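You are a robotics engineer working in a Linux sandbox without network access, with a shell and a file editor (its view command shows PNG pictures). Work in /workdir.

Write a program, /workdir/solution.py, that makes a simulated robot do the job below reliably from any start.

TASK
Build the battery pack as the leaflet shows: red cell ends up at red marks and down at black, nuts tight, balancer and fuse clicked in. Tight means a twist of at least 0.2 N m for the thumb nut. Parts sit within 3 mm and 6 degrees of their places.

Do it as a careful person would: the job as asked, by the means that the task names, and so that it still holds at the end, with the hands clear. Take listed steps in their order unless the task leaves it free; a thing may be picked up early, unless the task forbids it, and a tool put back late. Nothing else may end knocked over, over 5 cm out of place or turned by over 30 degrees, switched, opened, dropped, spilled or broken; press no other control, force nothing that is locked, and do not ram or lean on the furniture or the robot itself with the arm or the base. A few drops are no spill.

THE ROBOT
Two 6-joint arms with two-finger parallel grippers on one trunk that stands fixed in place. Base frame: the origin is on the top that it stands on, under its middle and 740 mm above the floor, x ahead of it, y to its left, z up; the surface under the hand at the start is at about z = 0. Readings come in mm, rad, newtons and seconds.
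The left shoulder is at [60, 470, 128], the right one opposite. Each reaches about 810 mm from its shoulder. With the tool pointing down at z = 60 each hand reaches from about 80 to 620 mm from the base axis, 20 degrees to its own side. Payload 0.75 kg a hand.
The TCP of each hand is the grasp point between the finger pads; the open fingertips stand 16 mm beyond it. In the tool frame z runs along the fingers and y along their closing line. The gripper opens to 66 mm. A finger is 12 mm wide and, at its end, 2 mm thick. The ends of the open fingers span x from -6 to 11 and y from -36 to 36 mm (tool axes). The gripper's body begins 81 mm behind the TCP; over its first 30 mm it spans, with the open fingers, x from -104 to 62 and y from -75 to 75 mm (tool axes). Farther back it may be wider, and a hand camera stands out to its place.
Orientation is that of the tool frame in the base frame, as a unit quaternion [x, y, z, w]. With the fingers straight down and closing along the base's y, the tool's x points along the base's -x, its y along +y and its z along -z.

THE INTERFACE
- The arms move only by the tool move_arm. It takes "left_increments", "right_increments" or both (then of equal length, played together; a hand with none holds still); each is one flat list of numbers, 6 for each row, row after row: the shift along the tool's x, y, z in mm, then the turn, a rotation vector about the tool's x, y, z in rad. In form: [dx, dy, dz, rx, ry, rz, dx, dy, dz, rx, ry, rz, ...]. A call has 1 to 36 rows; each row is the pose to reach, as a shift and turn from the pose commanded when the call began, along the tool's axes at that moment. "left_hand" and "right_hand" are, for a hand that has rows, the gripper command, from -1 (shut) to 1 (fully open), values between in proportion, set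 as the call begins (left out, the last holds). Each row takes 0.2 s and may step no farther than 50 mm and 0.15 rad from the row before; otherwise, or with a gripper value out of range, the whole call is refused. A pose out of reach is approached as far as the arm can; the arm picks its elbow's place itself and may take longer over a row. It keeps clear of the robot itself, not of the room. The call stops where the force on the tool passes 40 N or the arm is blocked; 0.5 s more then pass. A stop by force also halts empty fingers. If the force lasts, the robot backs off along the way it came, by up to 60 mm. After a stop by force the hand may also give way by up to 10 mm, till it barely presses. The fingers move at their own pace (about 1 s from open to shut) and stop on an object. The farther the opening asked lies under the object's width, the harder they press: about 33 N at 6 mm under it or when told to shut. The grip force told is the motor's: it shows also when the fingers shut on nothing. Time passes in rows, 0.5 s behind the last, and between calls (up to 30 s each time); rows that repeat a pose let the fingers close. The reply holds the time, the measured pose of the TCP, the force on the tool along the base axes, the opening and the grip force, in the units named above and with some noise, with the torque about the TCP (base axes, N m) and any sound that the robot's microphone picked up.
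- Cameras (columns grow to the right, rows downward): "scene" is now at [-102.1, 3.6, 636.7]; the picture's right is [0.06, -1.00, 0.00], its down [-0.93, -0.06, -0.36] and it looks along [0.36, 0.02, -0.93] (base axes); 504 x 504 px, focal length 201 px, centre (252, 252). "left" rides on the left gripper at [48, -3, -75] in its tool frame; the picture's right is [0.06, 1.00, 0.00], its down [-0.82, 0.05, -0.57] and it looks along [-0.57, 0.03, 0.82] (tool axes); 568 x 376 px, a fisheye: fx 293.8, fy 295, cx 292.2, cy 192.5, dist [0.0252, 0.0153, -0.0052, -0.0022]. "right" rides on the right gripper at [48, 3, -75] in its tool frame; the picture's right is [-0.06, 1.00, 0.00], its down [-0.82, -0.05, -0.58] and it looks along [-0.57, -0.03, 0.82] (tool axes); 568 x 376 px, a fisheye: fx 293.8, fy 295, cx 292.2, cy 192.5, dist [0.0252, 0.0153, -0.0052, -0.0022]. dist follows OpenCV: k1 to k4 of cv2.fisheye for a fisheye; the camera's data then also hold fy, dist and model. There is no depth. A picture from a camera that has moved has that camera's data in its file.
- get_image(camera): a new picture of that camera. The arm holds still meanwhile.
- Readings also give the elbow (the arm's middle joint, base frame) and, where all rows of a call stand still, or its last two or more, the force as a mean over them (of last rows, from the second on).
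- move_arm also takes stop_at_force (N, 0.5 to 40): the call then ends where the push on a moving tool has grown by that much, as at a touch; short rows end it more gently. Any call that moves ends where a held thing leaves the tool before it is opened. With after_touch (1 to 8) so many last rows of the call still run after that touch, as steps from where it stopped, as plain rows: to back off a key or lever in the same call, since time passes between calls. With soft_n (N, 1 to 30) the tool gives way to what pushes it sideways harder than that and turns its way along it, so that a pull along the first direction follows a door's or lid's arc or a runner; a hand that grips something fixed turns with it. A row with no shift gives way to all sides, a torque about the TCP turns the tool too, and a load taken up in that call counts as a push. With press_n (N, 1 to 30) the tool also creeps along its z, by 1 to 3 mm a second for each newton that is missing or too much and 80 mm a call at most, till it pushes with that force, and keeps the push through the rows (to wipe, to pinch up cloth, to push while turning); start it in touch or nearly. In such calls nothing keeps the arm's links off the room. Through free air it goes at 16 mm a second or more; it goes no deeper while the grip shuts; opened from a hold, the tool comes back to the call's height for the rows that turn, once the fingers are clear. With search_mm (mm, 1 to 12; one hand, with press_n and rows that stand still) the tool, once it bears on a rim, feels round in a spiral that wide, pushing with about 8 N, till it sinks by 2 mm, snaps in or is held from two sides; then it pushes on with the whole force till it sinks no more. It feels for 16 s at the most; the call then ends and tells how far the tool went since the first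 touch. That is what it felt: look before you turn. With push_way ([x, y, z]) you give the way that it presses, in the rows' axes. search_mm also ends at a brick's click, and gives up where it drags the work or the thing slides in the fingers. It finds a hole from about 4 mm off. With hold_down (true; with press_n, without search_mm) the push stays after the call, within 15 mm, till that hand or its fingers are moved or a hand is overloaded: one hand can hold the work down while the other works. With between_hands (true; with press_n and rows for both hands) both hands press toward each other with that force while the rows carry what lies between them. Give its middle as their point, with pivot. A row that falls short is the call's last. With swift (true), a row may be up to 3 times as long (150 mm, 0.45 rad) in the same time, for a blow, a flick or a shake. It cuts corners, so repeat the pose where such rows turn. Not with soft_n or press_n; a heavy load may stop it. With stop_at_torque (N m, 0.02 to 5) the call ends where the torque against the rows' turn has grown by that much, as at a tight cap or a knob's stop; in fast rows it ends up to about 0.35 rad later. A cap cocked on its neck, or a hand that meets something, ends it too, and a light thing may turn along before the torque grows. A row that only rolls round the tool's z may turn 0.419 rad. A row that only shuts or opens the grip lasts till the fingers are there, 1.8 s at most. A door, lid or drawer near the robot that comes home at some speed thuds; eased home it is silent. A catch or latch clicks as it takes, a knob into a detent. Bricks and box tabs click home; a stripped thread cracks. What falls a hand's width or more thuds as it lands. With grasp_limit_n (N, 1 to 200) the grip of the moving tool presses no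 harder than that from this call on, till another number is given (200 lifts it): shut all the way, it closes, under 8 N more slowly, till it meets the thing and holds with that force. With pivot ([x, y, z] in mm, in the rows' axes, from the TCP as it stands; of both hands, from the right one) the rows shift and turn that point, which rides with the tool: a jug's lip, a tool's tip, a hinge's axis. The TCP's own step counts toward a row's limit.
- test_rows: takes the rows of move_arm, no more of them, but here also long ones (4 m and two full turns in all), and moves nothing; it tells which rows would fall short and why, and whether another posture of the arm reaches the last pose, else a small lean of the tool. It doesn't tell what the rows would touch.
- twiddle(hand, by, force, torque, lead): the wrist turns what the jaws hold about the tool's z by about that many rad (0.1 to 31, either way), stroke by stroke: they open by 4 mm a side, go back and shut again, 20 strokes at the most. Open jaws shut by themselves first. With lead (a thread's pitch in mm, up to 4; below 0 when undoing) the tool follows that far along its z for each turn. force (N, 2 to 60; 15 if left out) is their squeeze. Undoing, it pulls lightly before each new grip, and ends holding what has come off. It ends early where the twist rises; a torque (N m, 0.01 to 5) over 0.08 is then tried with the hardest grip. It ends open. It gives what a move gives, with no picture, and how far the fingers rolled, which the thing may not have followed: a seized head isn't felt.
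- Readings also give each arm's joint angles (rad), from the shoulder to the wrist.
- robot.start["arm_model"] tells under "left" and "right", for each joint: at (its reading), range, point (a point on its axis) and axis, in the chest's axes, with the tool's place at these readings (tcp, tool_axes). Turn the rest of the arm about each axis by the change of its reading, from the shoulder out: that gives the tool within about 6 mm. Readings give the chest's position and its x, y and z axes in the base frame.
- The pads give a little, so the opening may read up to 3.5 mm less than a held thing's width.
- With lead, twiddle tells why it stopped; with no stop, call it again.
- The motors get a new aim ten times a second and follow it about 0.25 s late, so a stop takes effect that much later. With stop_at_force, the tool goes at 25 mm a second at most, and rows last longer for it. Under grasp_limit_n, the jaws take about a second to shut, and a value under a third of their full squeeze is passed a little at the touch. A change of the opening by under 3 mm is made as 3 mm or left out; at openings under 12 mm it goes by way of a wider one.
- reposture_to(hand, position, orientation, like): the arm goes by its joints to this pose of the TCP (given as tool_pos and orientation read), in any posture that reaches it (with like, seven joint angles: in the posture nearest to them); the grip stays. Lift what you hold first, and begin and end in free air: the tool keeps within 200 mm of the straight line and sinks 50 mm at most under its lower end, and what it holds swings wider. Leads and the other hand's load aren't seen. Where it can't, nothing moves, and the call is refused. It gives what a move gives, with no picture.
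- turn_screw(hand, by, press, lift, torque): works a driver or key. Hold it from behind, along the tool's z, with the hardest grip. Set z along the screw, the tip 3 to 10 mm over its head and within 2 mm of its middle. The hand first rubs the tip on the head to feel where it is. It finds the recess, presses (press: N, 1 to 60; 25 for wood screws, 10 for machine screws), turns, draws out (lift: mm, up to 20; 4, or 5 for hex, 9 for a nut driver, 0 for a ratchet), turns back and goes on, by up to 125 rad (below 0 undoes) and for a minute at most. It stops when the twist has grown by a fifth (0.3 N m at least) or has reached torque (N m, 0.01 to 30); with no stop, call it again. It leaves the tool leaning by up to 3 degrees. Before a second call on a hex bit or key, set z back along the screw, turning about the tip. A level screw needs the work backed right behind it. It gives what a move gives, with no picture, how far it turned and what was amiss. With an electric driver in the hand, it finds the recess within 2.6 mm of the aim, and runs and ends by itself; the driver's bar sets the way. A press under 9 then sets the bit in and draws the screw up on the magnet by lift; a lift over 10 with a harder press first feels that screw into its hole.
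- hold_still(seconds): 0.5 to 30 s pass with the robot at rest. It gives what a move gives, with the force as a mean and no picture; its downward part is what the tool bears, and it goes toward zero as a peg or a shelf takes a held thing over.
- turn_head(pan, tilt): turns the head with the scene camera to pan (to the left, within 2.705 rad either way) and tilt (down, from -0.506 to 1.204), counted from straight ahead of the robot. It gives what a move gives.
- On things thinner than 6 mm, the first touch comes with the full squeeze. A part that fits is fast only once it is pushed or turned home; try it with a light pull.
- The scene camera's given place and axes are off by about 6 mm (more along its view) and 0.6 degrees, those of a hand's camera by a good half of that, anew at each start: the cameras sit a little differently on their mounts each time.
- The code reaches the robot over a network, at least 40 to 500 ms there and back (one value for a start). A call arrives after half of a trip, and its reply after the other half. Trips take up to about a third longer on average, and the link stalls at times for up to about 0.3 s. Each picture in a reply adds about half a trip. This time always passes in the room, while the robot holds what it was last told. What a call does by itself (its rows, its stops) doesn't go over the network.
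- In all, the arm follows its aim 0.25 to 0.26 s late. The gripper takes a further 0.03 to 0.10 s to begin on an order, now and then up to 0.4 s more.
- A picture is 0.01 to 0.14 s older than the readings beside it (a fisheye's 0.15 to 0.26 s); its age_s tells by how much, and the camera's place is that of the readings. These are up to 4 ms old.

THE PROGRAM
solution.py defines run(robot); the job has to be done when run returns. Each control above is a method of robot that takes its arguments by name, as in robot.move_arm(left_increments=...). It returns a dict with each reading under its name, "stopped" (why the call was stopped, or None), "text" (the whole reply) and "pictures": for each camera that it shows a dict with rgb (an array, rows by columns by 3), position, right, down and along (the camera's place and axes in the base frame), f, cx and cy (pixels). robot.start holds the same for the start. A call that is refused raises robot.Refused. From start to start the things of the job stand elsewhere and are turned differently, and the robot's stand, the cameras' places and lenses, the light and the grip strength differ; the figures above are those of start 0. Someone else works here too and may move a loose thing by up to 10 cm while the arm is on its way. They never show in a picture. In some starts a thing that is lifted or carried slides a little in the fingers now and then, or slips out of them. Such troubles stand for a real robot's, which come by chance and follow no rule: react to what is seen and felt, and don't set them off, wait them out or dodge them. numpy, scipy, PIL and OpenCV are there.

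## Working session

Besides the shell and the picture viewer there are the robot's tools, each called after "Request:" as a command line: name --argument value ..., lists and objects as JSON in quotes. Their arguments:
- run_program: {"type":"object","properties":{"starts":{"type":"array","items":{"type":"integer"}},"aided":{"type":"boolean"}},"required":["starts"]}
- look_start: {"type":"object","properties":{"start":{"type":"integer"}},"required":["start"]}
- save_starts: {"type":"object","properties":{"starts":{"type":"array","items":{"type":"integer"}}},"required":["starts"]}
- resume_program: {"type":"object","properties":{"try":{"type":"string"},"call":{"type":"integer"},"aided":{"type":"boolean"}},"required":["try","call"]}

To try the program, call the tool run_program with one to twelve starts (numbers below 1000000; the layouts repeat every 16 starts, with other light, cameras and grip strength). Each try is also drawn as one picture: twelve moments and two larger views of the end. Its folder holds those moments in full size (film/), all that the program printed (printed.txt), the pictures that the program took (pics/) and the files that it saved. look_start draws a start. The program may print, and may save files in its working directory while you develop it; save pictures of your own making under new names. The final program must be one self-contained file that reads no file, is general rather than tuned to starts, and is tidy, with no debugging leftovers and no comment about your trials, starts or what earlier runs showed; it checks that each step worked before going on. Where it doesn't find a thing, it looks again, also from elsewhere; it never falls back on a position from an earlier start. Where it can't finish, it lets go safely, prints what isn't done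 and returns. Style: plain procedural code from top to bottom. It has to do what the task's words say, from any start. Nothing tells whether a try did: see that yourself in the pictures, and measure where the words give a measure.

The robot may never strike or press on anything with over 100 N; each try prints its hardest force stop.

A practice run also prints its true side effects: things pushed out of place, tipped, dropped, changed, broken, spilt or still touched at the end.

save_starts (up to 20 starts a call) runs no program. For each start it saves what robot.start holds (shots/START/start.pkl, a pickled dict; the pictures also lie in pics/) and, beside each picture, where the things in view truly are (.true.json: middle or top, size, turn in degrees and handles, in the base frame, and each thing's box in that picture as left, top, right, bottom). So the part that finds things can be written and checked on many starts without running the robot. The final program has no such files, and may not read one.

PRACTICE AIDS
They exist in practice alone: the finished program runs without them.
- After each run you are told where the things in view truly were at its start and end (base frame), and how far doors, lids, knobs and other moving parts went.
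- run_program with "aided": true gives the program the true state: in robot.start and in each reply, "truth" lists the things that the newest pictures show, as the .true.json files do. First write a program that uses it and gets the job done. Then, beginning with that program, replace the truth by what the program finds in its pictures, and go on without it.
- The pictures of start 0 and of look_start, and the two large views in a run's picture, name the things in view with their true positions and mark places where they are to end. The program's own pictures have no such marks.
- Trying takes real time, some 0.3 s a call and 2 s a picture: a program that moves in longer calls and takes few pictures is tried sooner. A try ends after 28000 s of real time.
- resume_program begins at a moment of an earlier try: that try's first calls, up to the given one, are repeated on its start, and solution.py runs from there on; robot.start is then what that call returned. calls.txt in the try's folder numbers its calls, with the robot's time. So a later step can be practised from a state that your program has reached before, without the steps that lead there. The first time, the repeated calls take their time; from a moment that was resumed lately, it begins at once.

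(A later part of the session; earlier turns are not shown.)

```bash
cd /workdir; cat src/d_motion.py src/e_plan.py
```

```text
# ---------------------------------------------------------------- the arms

JOINTS = [0, 1, 3, 4, 5, 6]
DEAD_BAND = np.array([5, 11, 7, 3, 2, 5]) / 1000


def arm_from(model, chest):
    tool = pose(model["tcp"])
    tool[:3, :3] = Rotation.from_matrix(np.transpose(model["tool_axes"])).as_matrix()
    return SimpleNamespace(at=np.array(model["at"])[JOINTS], limits=np.array(model["range"])[JOINTS].T,
                           points=apply(chest, model["point"])[JOINTS], tool=chest @ tool,
                           axes=unit(np.array(model["axis"])[JOINTS] @ chest[:3, :3].T))


def forward(hand, joints):
    """The tool's pose at these joint angles, and its Jacobian."""
    arm, T, axes, points = S.arm[hand], np.eye(4), [], []
    for axis, point, angle in zip(arm.axes, arm.points, joints - arm.at):
        axes.append(T[:3, :3] @ axis)
        points.append(apply(T, point))
        turn = pose(turn=axis * angle)
        T = T @ shifted(turn, point - apply(turn, point))
    T = T @ arm.tool
    return T, np.c_[np.cross(axes, T[:3, 3] - points), axes].T


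def backward(hand, goal, joints):
    """Joint angles, from those given, that bring the tool to a pose."""
    scale = np.array([1, 1, 1, 200, 200, 200])
    for _ in range(40):
        T, J = forward(hand, joints)
        error, J = apart(T, goal) * scale, J * scale[:, None]
        if abs(error).max() < 0.01:
            break
        step = np.linalg.solve(J.T @ J + 9 * np.eye(6), J.T @ error)
        joints = np.clip(joints + step * min(1, 0.4 / abs(step).max()), *S.arm[hand].limits)
    return joints


def note(reply):
    """Keeps the readings of a reply."""
    S.reply = reply
    S.heard += str(reply.get("heard", ""))
    for hand in HANDS:
        T = pose(reply[hand + "_tool_pos"], Rotation.from_quat(reply[hand + "_orientation"]).as_rotvec())
        S.gap[hand] = reply[hand + "_finger_gap"]
        S.joints[hand] = backward(hand, T, np.array(reply[hand + "_joint angles"])[JOINTS])
    return reply["stopped"]


def true_pose(hand, joints):
    return forward(hand, joints + S.pose[hand])[0]


def joints_for(hand, goal, near):
    """Joint angles at which the hand truly has a pose."""
    return backward(hand, goal, near + S.pose[hand]) - S.pose[hand]


def load_of(hand):
    return next((name for name in THINGS if S.carrier[name] == hand), None)


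def check_loads():
    for hand in HANDS:
        name = load_of(hand)
        if name and (S.gap[hand] < 5 or f"({hand} hand): the held thing left" in (S.reply["stopped"] or "")):
            carry(name, None)
            raise Setback(f"the {name} slipped out", name)


def retrust(hand, trust):
    """Friction keeps a joint a dead band behind its last aim, so the readings tell what is commanded;
    trust is their weight against the aim that was sent."""
    S.aim[hand] = S.aim[hand] + trust * (S.joints[hand] + DEAD_BAND * S.slack[hand] - S.aim[hand])


def send(hand, aims, trust, **options):
    """One call whose rows are these joint aims."""
    start = inverse(forward(hand, S.aim[hand])[0])
    rows = [apart(np.eye(4), start @ forward(hand, aim)[0]) for aim in aims]
    stopped = note(S.robot.move_arm(**{hand + "_increments": np.round(rows, 5).ravel().tolist()}, **options))
    S.aim[hand] = aims[-1]
    retrust(hand, 1 if stopped else trust)
    check_loads()
    if stopped and "stop_at_torque" not in options:
        raise Setback(stopped)
    return stopped


def play(hand, path, touching=False, **options):
    """Moves through joint angles, one set a row, leading each joint by its dead band."""
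    joints, slack, aims, slacks = S.joints[hand], S.slack[hand], [S.aim[hand]], [S.slack[hand]]
    for following in path + path[-1:]:
        moves = abs(following - joints) > 0.0015
        joints, slack = np.where(moves, following, joints), np.where(moves, np.sign(following - joints), slack)
        last, aim = aims[-1], joints + DEAD_BAND * slack
        step = apart(forward(hand, last)[0], forward(hand, aim)[0])
        count = int(max(np.linalg.norm(step[:3]) / 44, np.linalg.norm(step[3:]) / 0.13, abs(aim - last).max() / 0.25)) + 1
        aims += [last + (aim - last) * (i + 1) / count for i in range(count)]
        slacks += [slack] * count
    trust = 0.0 if touching else 1.0 if np.ptp(aims, axis=0).max() > 0.1 else 0.4
    for i in range(1, len(aims), 36):
        S.slack[hand] = slacks[i:i + 36][-1]
        send(hand, aims[i:i + 36], trust, **options)


def line(hand, joints, goal, pace=35):
    """Joint angles along a straight line from those given to a pose, so many mm apart."""
    start, path = true_pose(hand, joints), [joints]
    step = apart(start, goal)
    count = int(max(np.linalg.norm(step[:3]) / pace, np.linalg.norm(step[3:]) / 0.1)) + 1
    for i in range(count):
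        path.append(joints_for(hand, between(start, goal, (i + 1) / count), path[-1]))
    return path[1:]


def go(hand, goal, pace=35, **options):
    play(hand, line(hand, S.joints[hand], goal, pace), **options)


def reach(hand, goal, pace=6, within=2.0):
    """Goes to a pose, and makes up for what the soft joints leave over."""
    for _ in range(3):
        if np.linalg.norm(apart(place(hand), goal) * (1, 1, 1, 50, 50, 50)) > within:
            go(hand, goal, pace)


def roll(hand, angle, pace=0.4, **options):
    """Rolls the wrist to an angle and moves no other joint."""
    count = int(abs(angle - S.aim[hand][5]) / pace) + 1
    return send(hand, np.linspace(S.aim[hand], np.r_[S.aim[hand][:5], angle], count + 1)[1:], 0, **options)


def feel_down(hand, force):
    """Feels round with what the hand holds till it sinks, and pushes it on with a force. Tells whether it sank."""
    stopped = note(S.robot.move_arm(**{hand + "_increments": [0.0] * 12}, press_n=force, search_mm=4,
                                    push_way=(-UP @ place(hand)[:3, :3]).tolist()))
    S.aim[hand], S.slack[hand] = S.joints[hand], np.zeros(6)
    check_loads()
    return bool(stopped)


def swing(hand, start, end):
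    """Joint angles from one set to another, with the tool kept on a straight line that bends round the mast."""
    a, b = (forward(hand, joints)[0][:3, 3] for joints in (start, end))
    least = min(200, np.hypot(*a[:2]), np.hypot(*b[:2]))
    count = int(max(np.linalg.norm(b - a) / 32, abs(end - start)[[0, 3, 4, 5]].sum() / 0.12, abs(end - start).max() / 0.1)) + 1
    path = []
    for share in np.arange(1, count + 1) / count:
        joints = start + share * (end - start)
        T, point = forward(hand, joints)[0], a + share * (b - a)
        T[:3, 3] = np.r_[point[:2] * max(1, least / np.hypot(*point[:2])), point[2]]
        path.append(backward(hand, T, joints))
    return path


def set_grip(hand, gap, **options):
    """Opens or shuts the fingers to a gap in mm."""
    return note(S.robot.move_arm(**{hand + "_increments": [0.0] * 12}, **opening(hand, gap), **options))


def opening(hand, gap):
    return {hand + "_hand": min(gap / 33 - 1, 1)}


def downward(point, yaw, lean=0.0):
    """The hand pointing down, its camera toward -x at yaw 0, leaning so that the fingers point away from the camera."""
    return flat(*point, yaw) @ pose(turn=(0, np.pi - lean, 0))


def bearing(hand, point):
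    way = point - S.arm[hand].points[0]
    return np.arctan2(way[1], way[0])


def wrist_at(T):
    return apply(T, (0, 0, -200))


def stretch(hand, T):
    return np.linalg.norm(wrist_at(T) - S.arm[hand].points[1])


def arm_angles(hand, wrist):
    """The arm's heading, the upper arm's dip and the elbow's bend that bring the wrist to a point."""
    shoulder, elbow, _, own_wrist = S.arm[hand].points[1:5]
    upper, fore, way = (np.linalg.norm(b - a) for a, b in ((shoulder, elbow), (elbow, own_wrist), (shoulder, wrist)))
    lift, bend = np.arccos(np.clip([(upper ** 2 + way ** 2 - fore ** 2) / (2 * upper * way),
                                    (way ** 2 - upper ** 2 - fore ** 2) / (2 * upper * fore)], -1, 1))
    return np.array([bearing(hand, wrist), -lift - np.arcsin((wrist - shoulder)[2] / way), bend])


def posture(hand, goal):
    """Joint angles for a pose, with the elbow up and the wrist bent the way it is for a downward tool."""
    arm, joints = S.arm[hand], np.zeros(6)
    change = arm_angles(hand, wrist_at(goal)) - arm_angles(hand, arm.points[4])
    joints[:3] = arm.at[:3] + change * (arm.axes[0, 2], 1, 1)
    T, J = forward(hand, joints)
    z, axes = goal[:3, 2] @ T[:3, :3], J[3:, 3:].T @ T[:3, :3]
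    joints[3:5] = np.arctan2(z[1], z[0]) * axes[0, 2], np.arctan2(np.hypot(z[0], z[1]), z[2])
    joints[5] = turn_of(inverse(forward(hand, joints)[0]) @ goal)[2] * axes[2, 2]
    return joints


# ---------------------------------------------------------------- choosing hands and grips

PAD = np.array([2.2, 0, 11])
CLEAR_HEIGHT, LONGEST_STRETCH, NUT_WAIST = 130, 596, 8.5
LEANS, ACROSS = (0, 12, -12, 24, -24, 36, -36, 48, -48), 90 * DEG


def pinch(width, height, yaw=ACROSS, side=np.eye(4), offset=0.0, leans=LEANS, price=0.0):
    """A place to pinch a part: how wide it is there, and the pose of the pads' middle on it."""
    return SimpleNamespace(width=width, leans=leans, price=price,
                           pads=flat(0, 0, height) @ side @ downward((0, 0, 0), yaw) @ pose((offset, 0, 0)))


def spare(width, height, side, yaw=0.0, out=0.0):
    """A pinch for a part that has fallen over, or that passes between the hands."""
    return pinch(width, height, yaw, side @ pose(out * UP), leans=(0, 24, -24), price=5)


PINCHES = {
    "cell": [pinch(21, 48), pinch(21, 22, side=OVER), pinch(21, 57, price=3), pinch(21, 13, side=OVER, price=3),
             spare(21, 18, SIDE), spare(21, 52, SIDE)],
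    "frame": [pinch(32.3, 6.8)],
    "bar": [pinch(32.2, 6.8)],
    "link": [pinch(16, 8.5), pinch(23.6, 9.3, yaw=0, price=2), spare(43.5, 1.3, OVER), spare(16, 4, OVER, ACROSS),
             spare(43.5, 1.3, SIDE), spare(23.6, 9, SIDE), spare(13.7, 7.1, SIDE, ACROSS)],
    "nut": [pinch(25.8, NUT_WAIST, offset=PAD[0], leans=(0,)), spare(25.8, 7, OVER), spare(25.8, 9, SIDE)],
    "balancer": [pinch(14, 31), pinch(44, 31, yaw=0), pinch(14, 31, offset=9, price=2), pinch(14, 31, offset=-9, price=2),
                 spare(44, 19, OVER), spare(14, 19, OVER, ACROSS), spare(44, 19, SIDE, out=1)],
    "fuse": [pinch(12, 23), pinch(29, 23, yaw=0), spare(29, 18, OVER), spare(12, 18, OVER, ACROSS),
             spare(29, 18, SIDE, out=1.5)],
}


def other(hand):
    return HANDS[1 - HANDS.index(hand)]


def alike_turns(name):
    """The turns about its own z that leave a part looking the same."""
    count = 24 if kind_of(name) in ("cell", "nut") else 2
    return [flat(0, 0, 0, 2 * np.pi * i / count) for i in range(count)]


def grips_of(name):
    """All ways to hold a part, the plainest first."""
    grips = []
    for p in PINCHES[kind_of(name)]:
        for lean in np.array(p.leans) * DEG:
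            shallower = max(0, 5.3 * (np.cos(lean) - 1) + 5 * abs(np.sin(lean)))
            grips.append(SimpleNamespace(width=p.width, price=p.price + abs(lean) / (12 * DEG),
                                         hand=p.pads @ pose((0, 0, -shallower), (0, lean, 0)) @ pose(-PAD)))
    return sorted(grips, key=lambda grip: grip.price)


def clearance(T, gap, but):
    """The room between a hand at this pose and the table and all things but one."""
    boxes = hand_boxes(gap)
    corners = apply(T, corners_of(boxes))
    room = corners[:, 2].min() - np.clip(span(but, place(but))[0], -3, 0)
    for name in known():
        form, at = form_of(name), place(name)
        if name != but and room_between(form["boxes"], apply(inverse(at), T[None, :3, 3])) < 200:
            margin = 25 * (name == "leaflet")
            room = min(room, room_between(boxes, apply(inverse(T) @ at, form["edges"][::4, :3])) - margin,
                       room_between(form["boxes"], apply(inverse(at), corners)) - margin)
    return room


def span(name, T):
    """The lowest and the highest z of a thing at a pose."""
    z = apply(T, corners_of(form_of(name)["boxes"]))[:, 2]
    return z.min(), z.max()


def overhead(T, name, part=None):
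    """A pose of the hand raised till it, and a part that rides with it, clear all that stands on the table."""
    lowest = apply(T, corners_of(hand_boxes(30)))[:, 2].min()
    if name:
        lowest = min(lowest, span(name, T @ S.pose[name] if part is None else part)[0])
    return shifted(T, max(0, CLEAR_HEIGHT - lowest) * UP)


def shoulder_room(hand, T):
    """How far a hand at this pose stays from the core of its own shoulder."""
    core = apply(inverse(T), S.arm[hand].points[0] * (1, 1, 0) + np.outer(range(20, 101, 10), UP))
    boxes = hand_boxes(30)[:, None]
    return np.linalg.norm(np.clip(core, boxes[:, :, 0], boxes[:, :, 1]) - core, axis=2).min()


def strain(hand, T):
    """How awkward a pose is for the arm; infinite if it is out of reach."""
    if stretch(hand, T) > LONGEST_STRETCH:
        return np.inf
    joints = posture(hand, T)
    if (joints < S.arm[hand].limits[0] + 0.1).any() or (joints > S.arm[hand].limits[1] - 0.1).any():
        return np.inf
    return (max(0, stretch(hand, T) - 560) / 15 + 0.5 * abs(joints[3]) + 10 * max(0, 0.35 - abs(joints[4]))
            + 0.15 * joints[5] ** 2 + 0.5 * max(0, 104 - shoulder_room(hand, T)))


def best_turn(hand, name, part, hold, gap, turn_price=0.0):
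    """Of the alike turns of a part at a pose, the one that suits a hand which holds it so, and its price."""
    options = []
    for turn in alike_turns(name):
        T = part @ turn @ hold
        if T[2, 2] < -0.6 and stretch(hand, overhead(T, name, part)) < LONGEST_STRETCH:
            turned = np.linalg.norm(turn_of(inverse(place(name)) @ part @ turn))
            options.append((strain(hand, T) + turn_price * turned, part @ turn))
    best = (np.inf, None)
    for price, turned in sorted(options, key=lambda option: option[0]):
        if price < best[0] and clearance(turned @ hold, gap, name) > 0.3:
            price += 0.3 * max(0, 5 - clearance(shifted(turned @ hold, 5 * UP), gap, name))
            best = min(best, (price, turned), key=lambda option: option[0])
    return best


def best_approach(hand, name, grip):
    """The price of coming at a lying part for a grip, its turn, and how wide the fingers can be open for that."""
    for spare_room in (16, 10, 6):
        price, part = best_turn(hand, name, place(name), grip.hand, grip.width + spare_room)
        if price < np.inf:
            break
    return price + (16 - spare_room) / 2, part, grip.width + spare_room


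def grip_on(name):
    """How a part is held now."""
    return SimpleNamespace(width=S.gap[S.carrier[name]], hand=inverse(S.pose[name]))


def meeting(giver, name, held, grip):
    """Where a hand that holds a part in one grip can offer it to the other hand for another:
    the price, and the poses of both hands."""
    taker, best = other(giver), (np.inf, None, None)
    across = unit((S.arm[taker].points[0] - S.arm[giver].points[0]))
    giving, taking = hand_boxes(held.width), hand_boxes(grip.width + 16)
    for turn in alike_turns(name)[::max(1, len(alike_turns(name)) // 4)]:
        G = inverse(held.hand) @ turn @ grip.hand
        if min(room_between(giving, apply(G, corners_of(taking))), room_between(taking, apply(inverse(G), corners_of(giving)))) < 3:
            continue
        level = pose(turn=Rotation.align_vectors([across], [unit(UP - G[:3, 2])])[0].as_rotvec())
        for roll in np.arange(12) * np.pi / 6:
            T = pose(turn=roll * across) @ level
            T = shifted(T, (210, 0, 240) - apply(T, G[:3, 3] / 2))
            price = strain(giver, T) + strain(taker, T @ G) + 3 * (T[2, 2] + (T @ G)[2, 2])
            best = min(best, (price, T, T @ G), key=lambda option: option[0])
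    return best


def cheapest(options):
    return [option[1:] for option in sorted(options, key=lambda option: option[0]) if option[0] < np.inf]


def plan(name, seat):
    """The hands and grips that hold a part in turn, from where it is to its seat; none if it can't be done."""
    holder, goal = S.carrier[name], place("base") @ seat
    picks, places, direct = [], [], [(np.inf, None)]
    if holder in HANDS:
        held = SimpleNamespace(hand=holder, grip=grip_on(name))
        picks.append((0, held))
        if best_turn(holder, name, goal, held.grip.hand, held.grip.width + 6)[0] < np.inf:
            return [held]
    for grip in grips_of(name):
        for hand in HANDS if grip.price <= min(price for price, _ in direct) else ():
            way = SimpleNamespace(hand=hand, grip=grip)
            places.append((grip.price + best_turn(hand, name, goal, grip.hand, grip.width + 6)[0], way))
            if holder not in HANDS:
                price, way.part, way.gap = best_approach(hand, name, grip)
                picks.append((grip.price + price, way))
                direct.append((price + places[-1][0], way))
    pairs = cheapest([(a + b, first, last) for a, first in picks for b, last in places])

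    def can_pass(giver, taker):
        return giver.hand != taker.hand and meeting(giver.hand, name, giver.grip, taker.grip)[0] < np.inf

    detours = ((first, way, last) for first, last in pairs[:12] for _, way in places)
    for ways in itertools.chain(cheapest(direct), pairs, detours):
        if all(map(can_pass, ways, ways[1:])):
            return ways
    return None
```

```bash
cd /workdir; cat src/b_parts.py; cat hooks.py dev1.py build.py; cat t50.py
```

```text
# ---------------------------------------------------------------- the parts (origin: middle of the underside)

TABLE, WOOD, PLATE, SOCKET = (115, 135, 145), (230, 220, 180), (95, 95, 97), (74, 74, 74)
WHITE, INK, BLACK, DARK = (218, 218, 210), (235, 235, 225), (55, 55, 55), (25, 22, 20)
RED, TEAL, CAP, COPPER = (220, 55, 50), (60, 175, 165), (190, 190, 185), (175, 100, 55)
STEEL, THREAD, BRASS, TAB = (135, 140, 140), (300, 300, 295), (195, 155, 45), (235, 180, 130)
ORANGE, YELLOW, GREEN, PURPLE = (225, 120, 50), (235, 195, 50), (55, 145, 70), (120, 65, 160)
METALS = (CAP, STEEL, THREAD, TAB)

ROW, SOCKET_ROW = 22.3, -35.7
HOLES, PEGS, STUDS = (75, 45, 15, -15, -45, -75), (60, 0, -60), (108, -108)
TRAY_HOLES = [(x, y) for x in (-28, 28) for y in (-52, 0, 52)]
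HOLDERS = {"balancer": (42, 75), "fuse": (42, 12)}
OVER, SIDE = pose(turn=(np.pi, 0, 0)), pose(turn=(0, np.pi / 2, 0))


def slab(width, length, z, colour, at=(0, 0), **more):
    return box(around(at[0], width), around(at[1], length), z, colour, **more)


def base_solids():
    face = ROW - 16
    solids = [slab(110.3, 260.3, (-1, 8), PLATE, (0.3, 0)),
              slab(32.2, 190, (9, 33), WHITE, (ROW, 0), holes=[(ROW, y, 11.3) for y in HOLES], bevel=2.6)]
    for i, y in enumerate(HOLES):
        colour = BLACK if i % 2 else RED
        solids += [rod(ROW, y, 5.85, (13, 13.2), COPPER), slab(18, 18, (8.9, 9), colour, (-4.65, y)),
                   box((face - 0.2, face), around(y, 18), around(22, 18), colour)]
        for across, along in ((3.4, 11.7), (11.7, 3.4))[:2 - i % 2]:
            solids += [slab(across, along, (9, 9.1), INK, (-4.65, y)),
                       box((face - 0.3, face), around(y, along), around(22, across), INK)]
    for y, length, slot in ((55, 47.8, (4.6, 30.6)), (-55, 32.8, (3.6, 20.5))):
        solids += [slab(17.9, length, (9, 23), SOCKET, (SOCKET_ROW, y)), slab(*slot, (23, 23.1), DARK, (SOCKET_ROW, y))]
    for y, colour in zip(STUDS, (RED, BLACK)):
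        solids += [rod(SOCKET_ROW, y, 5.9, (9, 20.5), colour), rod(ROW, y, 6.45, (9, 69.5), STEEL),
                   rod(ROW, y, 6.45, (69.5, 69.6), WHITE), rod(ROW, y, 2.9, (69.6, 101), STEEL),
                   rod(ROW, y, 2.9, (101, 114.5), THREAD)]
    return solids


STUD_HOLES = [(0, y, 3.45) for y in STUDS]
FORMS = {kind: shape(solids) for kind, solids in {
    "base": base_solids(),
    "leaflet": [box((0, 302), (-213, 213), (-2, 0), INK), box((13, 72), (-198, -48), (0, 0.1), BLACK),
                box((44, 63), (-192, -54), (0, 0.2), YELLOW)],
    "cell tray": [slab(100, 160, (0, 24), WOOD, holes=[(x, y, 12) for x, y in TRAY_HOLES])],
    "parts tray": [slab(149.5, 219.5, (0, 8), WOOD), slab(17.5, 44, (8, 22), WOOD, HOLDERS["balancer"]),
                   slab(17.5, 29, (8, 22), WOOD, HOLDERS["fuse"])],
    "cell": [rod(0, 0, 10.33, (0.7, 57.9), TEAL), rod(0, 0, 10.37, (57.9, 68.5), RED),
             rod(0, 0, 4, (68.5, 70.1), CAP), rod(0, 0, 8.4, (-0.31, -0.3), CAP)],
    "frame": [slab(32.3, 240.4, (0, 10), WHITE, holes=STUD_HOLES + [(0, y, 11.4) for y in HOLES])]
    + [slab(8, 3.7, (10, 23.5), WHITE, (0, y)) for y in PEGS],
    "link": [slab(15.9, 43.5, (0.3, 2.3), TAB), slab(15.8, 23.6, (2.3, 14), ORANGE), slab(8.6, 4.8, (14, 14.1), DARK)],
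    "bar": [slab(32, 240, (0, 10), YELLOW, holes=STUD_HOLES)],
    "nut": [rod(0, 0, 12.55, (4, 14), BRASS), rod(0, 0, 6, (0, 4), BRASS), rod(0, 0, 3.2, (14, 14.1), DARK)],
    "balancer": [slab(13.6, 43.4, (12, 39), GREEN), slab(4, 30, (0, 12), CAP)],
    "fuse": [slab(11.6, 28.4, (12, 31), PURPLE), slab(3, 20, (0, 12), CAP)],
}.items()}

CELLS, LINKS, NUTS = ([f"{kind} {i + 1}" for i in range(count)] for kind, count in (("cell", 6), ("link", 3), ("nut", 2)))
LONG_PARTS = ("frame", "bar")
THINGS = ["base", "leaflet", "cell tray", "parts tray", "frame", "bar", "balancer", "fuse"] + CELLS + LINKS + NUTS

# The outline of a finger as its hand's camera sees it: x, y outward from the pad, z (tool axes).
FINGER = np.array([[12.2, 13.5, -9], [7.2, 2.4, 16.3], [7.2, 0.2, 16.3], [-2.7, 0.2, 16.4], [-27.3, 7.1, -51]])
TIP = np.array([2.2, 0, 16.3])


def hand_boxes(gap):
    """The gripper as boxes in the tool frame."""
    boxes = [((-23, -78, -125), (23, 78, -80)), ((-42, -42, -240), (42, 42, -92)),
             ((-105, -30, -145), (-42, 30, -98)), ((23, -24, -105), (66, 24, -68))]
    depths = (0, 3, 7, 12, 20, 30, 45, 60, 97)
    for near, far in zip(depths, depths[1:]):
        inner, outer = gap / 2 + 0.1 * near, gap / 2 + min(2.4 + 0.44 * far, 28)
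        boxes += [((-min(2.7 + 0.365 * far, 28), y0, TIP[2] - far), (min(7.2 + 0.28 * far, 29), y1, TIP[2] - near))
                  for y0, y1 in ((inner, outer), (-outer, -inner))]
    return np.array(boxes, float)


def kind_of(name):
    return name.rstrip(" 123456")


def form_of(name):
    return FORMS[kind_of(name)]
# ---- development hooks
import pickle,time,os,sys,traceback,glob
np.set_printoptions(precision=1,suppress=True,linewidth=200)
DEV=SimpleNamespace(calls=0,views=[],log=[],t0=time.time(),truth=None,quiet=False)
def snapshot(): return {k:(dict(v) if isinstance(v,dict) else v.copy() if isinstance(v,np.ndarray) else v) for k,v in vars(S).items() if k not in('robot','reply')}
def mark(tag):
    pickle.dump((DEV.calls,snapshot()),open(f'mark_{tag}.pkl','wb')); print(f'== mark {tag} call {DEV.calls} t={S.reply.get("time_s")} real={time.time()-DEV.t0:.0f}')
def restore(path,robot):
    DEV.calls,st=pickle.load(open(path,"rb")); S.pushed=set(); vars(S).update(st); vars(S).setdefault('taken',{h:downward(aside(h),0) for h in HANDS}); S.robot=robot; note(robot.start)
def resume(robot):
    """restores the newest mark whose readings match this start; returns its tag"""
    for path in sorted(glob.glob('/workdir/runs/*/mark_*.pkl'),key=os.path.getmtime,reverse=True):
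        st=pickle.load(open(path,'rb'))[1]
        if 'read' in st: continue
        S.arm=st['arm']
        if all(np.linalg.norm(forward(h,st['joints'][h])[0][:3,3]-robot.start[h+'_tool_pos'])<2.5 for h in HANDS):
            print('resumed',path); restore(path,robot); return path.split('mark_')[1][:-4]
    raise RuntimeError('no mark '+str([robot.start[h+'_tool_pos'] for h in HANDS])+str(len(glob.glob('/workdir/runs/*/mark_*.pkl'))))
def six(d): return np.r_[d[:3],d[3:]/DEG]
class Spy:
    def __init__(s,r): s.r=r; s.start=r.start; s.Refused=r.Refused
    def __getattr__(s,n):
        f=getattr(s.r,n)
        def g(**k):
            if time.time()-DEV.t0>5400: raise TimeoutError('dev limit')
            out=f(**k); DEV.calls+=1
            if out.get('truth'): DEV.truth=out['truth']
            if n!='get_image':
                h='left' if 'left_increments' in k or k.get('hand')=='left' else 'right'
                opts={a:b for a,b in k.items() if not a.endswith('increments')}
                extra=[l for l in out['text'].split('\n') if not l.startswith(('left','right','time','chest','head'))]
                DEV.log.append((DEV.calls,n,k,{a:b for a,b in out.items() if a!='pictures'}))
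                print(f"   [{DEV.calls}] {n[:4]} {h[0]} r{len(k.get(h+'_increments',[]))//6} {opts or ''} t={out['time_s']} p={out[h+'_tool_pos']} F={out[h+'_contact_force']} gap={out[h+'_finger_gap']} {out['stopped'] or ''} {' '.join(extra)[:300]}")
            return out
        return g
_make_view=make_view
def make_view(source,picture):
    v=_make_view(source,picture); v['n']=DEV.calls
    os.makedirs('views',exist_ok=True); v['file']=f'views/{DEV.calls:04d}{source[0]}.pkl'
    pickle.dump((source,picture,snapshot(),DEV.truth),open(v['file'],'wb'))
    return v
_see=see;_fit=fit
def fit(view,name,search=True):
    r=_fit(view,name,search); DEV.share=r.share if r else None; return r
def see(view,name,*a,**k):
    if not view.get('said'): view['said']=1; h=view['camera'][:-7]; h in HANDS and print(f"   <{view['n']}> {h} offsets",S.pose[h]/DEG)
    before=relative(view['camera'],name); t=time.time(); r=_see(view,name,*a,**k)
    d=apart(np.eye(4),inverse(before)@relative(view['camera'],name))
    if DEV.share is not None: print(f"   <{view['n']}> {name}: {DEV.share:.2f} {'' if r else 'NOT SEEN'} step {six(d)} ({time.time()-t:.1f}s)")
    else: print(f"   <{view['n']}> {name}: out of sight")
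    pickle.dump((dict(S.pose),dict(S.carrier)),open(view['file']+'.after','wb'))
    return r
_fif=find_in_fingers
def find_in_fingers(view,name,least):
    before=S.pose[name]; t=time.time(); r=_fif(view,name,least); print(f"   <{view['n']}> IN FINGERS {name} {r} {six(apart(pose(PAD),S.pose[name]@inverse(before)@pose(PAD)))} ({time.time()-t:.1f}s)"); return r
_set_down=set_down
def set_down(hand):
    print('SET DOWN',hand,load_of(hand)); _set_down(hand)
def guarded(body):
    def run(robot):
        try: body(Spy(robot))
        except Exception: traceback.print_exc(file=sys.stdout)
        finally:
            pickle.dump(DEV.log,open('calls.pkl','wb')); print(' '*1900); print('real',round(time.time()-DEV.t0),'calls',DEV.calls)
    return run
def tell(kinds):
    out=[]
    for t in DEV.truth or []:
        if t.get('name') in kinds: out.append(f"{t['name'].split()[-1]} {t['centre']} {t['foot_top_z']} {t['yaw']} {t['tilt']}")
    if out: print('  TRUE','; '.join(out).replace('.0',''))
_do_step=do_step
def do_step(kind,seat):
    DEV.step=getattr(DEV,'step',-1)+1
    print('---',DEV.step,kind); _do_step(kind,seat); mark(DEV.step)
    if kind in('nut','tight nuts','balancer','fuse'): tell(('thumb nut','pack base','clamp bar','balancer module','fuse'))
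_turn_nut=turn_nut
def turn_nut(hand,nut,angle,pace,twist):
    if pace<0.1: tell(('thumb nut','pack base'))
    r=_turn_nut(hand,nut,angle,pace,twist)
    print(f"TURN {nut} lim {twist:.2f} stop {r} twist {S.reply[hand+'_wrist_torque'][2]-np.mean(S.friction[hand] or [0]):.2f} count {S.pose[nut][2,3]:.2f}"); return r
_seen_height=seen_height
def seen_height(view,nut):
    h=_seen_height(view,nut); print(f'HEIGHT {h} {S.pose[nut][2,3]:.1f}'); return h
_find=find
def find(view,name,*a,**k):
    t=time.time(); r=_find(view,name,*a,**k); print(f"   <{view['n']}> FIND {name} {r} {place(name)[:3,3]} ({time.time()-t:.1f}s)"); return r
_run=run
def body(robot):
    if robot.start['time_s']==0: return _run(robot)
    global begin,survey,STEPS
    DEV.step=int(resume(robot)); begin=lambda r:None; survey=lambda:None; STEPS=STEPS[DEV.step+1:]
    _run(robot)
run=guarded(body)
import sys,glob
parts=sorted(glob.glob('/workdir/src/[a-y]_*.py'))
text=''.join(open(p).read() for p in parts)
for extra in sys.argv[1:]: text+='\n\n'+open(extra).read()
open('/workdir/solution.py','w').write(text)
# greatest twist on each nut beyond the wrist's friction
import pickle,sys,glob,numpy as np
for d in sorted(sum([glob.glob(f'runs/{r}_*') for r in sys.argv[1:]],[])):
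    log=pickle.load(open(d+'/calls.pkl','rb')); fr={'left':[],'right':[]}; tw={'left':[],'right':[]}
    for i,(n,f,k,o) in enumerate(log):
        h='left' if 'left_increments' in k else 'right'
        if len(k.get(h+'_increments',[]))==6 and o[h+'_finger_gap']>40 and abs(k[h+'_increments'][5])>.03: fr[h].append(o[h+'_wrist_torque'][2])
        if k.get('stop_at_torque') in(0.2,1.7*0.2): tw[h].append((o[h+'_wrist_torque'][2],bool(o['stopped']),k['stop_at_torque']))
    print(d[5:].replace('start',''),*[f"{h[0]}: fr {np.mean(fr[h]):.2f} last {[str(round(t-np.mean(fr[h]),2))+('S' if s else '')+('*' if l>.3 else '') for t,s,l in tw[h][-5:]]}".replace("'","") for h in fr if tw[h]])
```

```bash
cd /workdir; ls runs/032_start71 | head -20; cat runs/032_start71/printed.txt; sed -n '500,660p' runs/032_start71/calls.txt | cut -c1-200
```

```text
calls.txt
film
film.png
pics
printed.txt
solution.py
Setback: the nut 1 slipped out
Setback: the nut 1 slipped out
Setback: the nut 1 has shifted in the fingers
Setback: the fingers are off the nut 1
Setback: the nut 1 doesn't come tight
Setback: the nut 1 doesn't come tight
Setback: the nut 1 doesn't come tight
Setback: the nut 1 doesn't come tight
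Setback: the nut 1 doesn't come tight
Setback: the fingers are off the nut 1
Setback: the fingers are off the nut 1
Setback: the fingers are off the nut 1
Stopped: the fingers are off the nut 1. Not done: tight nuts, balancer, fuse
500 1053.4 s move_arm
501 1055.0 s move_arm
502 1059.8 s move_arm
503 1062.1 s move_arm
504 1065.7 s move_arm
505 1067.0 s move_arm
506 1068.0 s move_arm
507 1069.4 s move_arm
508 1074.2 s move_arm
509 1076.0 s move_arm
510 1079.7 s move_arm
511 1080.7 s move_arm
512 1082.3 s move_arm
513 1086.0 s move_arm
514 1087.8 s move_arm
515 1091.5 s move_arm
516 1092.8 s move_arm
517 1093.9 s move_arm
518 1095.5 s move_arm
519 1100.3 s move_arm
520 1102.1 s move_arm
521 1105.7 s move_arm
522 1106.9 s move_arm
523 1107.9 s move_arm
524 1109.3 s move_arm
525 1112.5 s move_arm
526 1113.9 s move_arm
527 1115.7 s move_arm
528 1121.5 s move_arm
529 1125.5 s move_arm
530 1125.9 s get_image
531 1129.9 s move_arm
532 1130.1 s get_image
533 1133.5 s move_arm
534 1134.7 s move_arm
535 1135.7 s move_arm
536 1137.3 s move_arm
537 1139.2 s move_arm
538 1141.2 s move_arm
539 1143.2 s move_arm
540 1145.3 s move_arm
541 1147.3 s move_arm
542 1149.3 s move_arm
543 1151.3 s move_arm
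544 1153.3 s move_arm
545 1154.8 s move_arm
546 1158.5 s move_arm
547 1159.7 s move_arm
548 1160.7 s move_arm
549 1162.3 s move_arm
550 1164.4 s move_arm
551 1166.4 s move_arm
552 1168.4 s move_arm
553 1170.4 s move_arm
554 1172.4 s move_arm
555 1174.2 s move_arm
556 1176.0 s move_arm
557 1177.8 s move_arm
558 1179.6 s move_arm
559 1181.4 s move_arm
560 1183.4 s move_arm
561 1185.4 s move_arm
562 1187.4 s move_arm
563 1189.4 s move_arm
564 1191.4 s move_arm
565 1192.8 s move_arm
566 1196.4 s move_arm
567 1197.6 s move_arm
568 1198.7 s move_arm
569 1200.3 s move_arm
570 1202.3 s move_arm
571 1204.3 s move_arm
572 1206.3 s move_arm
573 1208.3 s move_arm
574 1210.3 s move_arm
575 1212.1 s move_arm
576 1213.8 s move_arm
577 1215.8 s move_arm
578 1217.5 s move_arm
579 1219.4 s move_arm
580 1221.2 s move_arm
581 1223.0 s move_arm
582 1225.0 s move_arm
583 1227.1 s move_arm
584 1229.1 s move_arm
585 1230.7 s move_arm
586 1234.3 s move_arm
587 1235.5 s move_arm
588 1236.6 s move_arm
589 1238.2 s move_arm
590 1240.6 s move_arm
591 1242.6 s move_arm
592 1244.6 s move_arm
593 1246.7 s move_arm
594 1248.4 s move_arm
595 1250.3 s move_arm
596 1252.1 s move_arm
597 1253.9 s move_arm
598 1255.6 s move_arm
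599 1257.4 s move_arm
600 1259.2 s move_arm
601 1261.2 s move_arm
602 1263.2 s move_arm
603 1265.2 s move_arm
604 1267.3 s move_arm
605 1268.8 s move_arm
606 1272.5 s move_arm
607 1273.7 s move_arm
608 1274.7 s move_arm
609 1276.2 s move_arm
610 1278.7 s move_arm
611 1280.8 s move_arm
612 1282.7 s move_arm
613 1284.8 s move_arm
614 1286.8 s move_arm
615 1288.5 s move_arm
616 1290.3 s move_arm
617 1291.8 s move_arm
618 1293.6 s move_arm
619 1296.0 s move_arm
620 1296.3 s get_image
621 1298.9 s move_arm
622 1299.2 s get_image
623 1303.7 s move_arm
624 1305.0 s move_arm
625 1306.0 s move_arm
626 1307.6 s move_arm
627 1309.9 s move_arm
628 1311.7 s move_arm
629 1313.7 s move_arm
630 1315.6 s move_arm
631 1317.7 s move_arm
632 1320.1 s move_arm
633 1322.1 s move_arm
634 1324.1 s move_arm
635 1325.7 s move_arm
636 1329.3 s move_arm
637 1330.5 s move_arm
638 1331.5 s move_arm
639 1333.1 s move_arm
640 1335.1 s move_arm
641 1337.1 s move_arm
642 1339.1 s move_arm
643 1341.1 s move_arm
644 1343.1 s move_arm
645 1344.9 s move_arm
646 1346.7 s move_arm
647 1348.5 s move_arm
648 1350.3 s move_arm
649 1352.1 s move_arm
650 1353.9 s move_arm
651 1355.7 s move_arm
652 1357.8 s move_arm
653 1359.8 s move_arm
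654 1361.8 s move_arm
655 1363.4 s move_arm
656 1367.0 s move_arm
657 1368.3 s move_arm
658 1369.2 s move_arm
659 1370.9 s move_arm
660 1372.9 s move_arm
```

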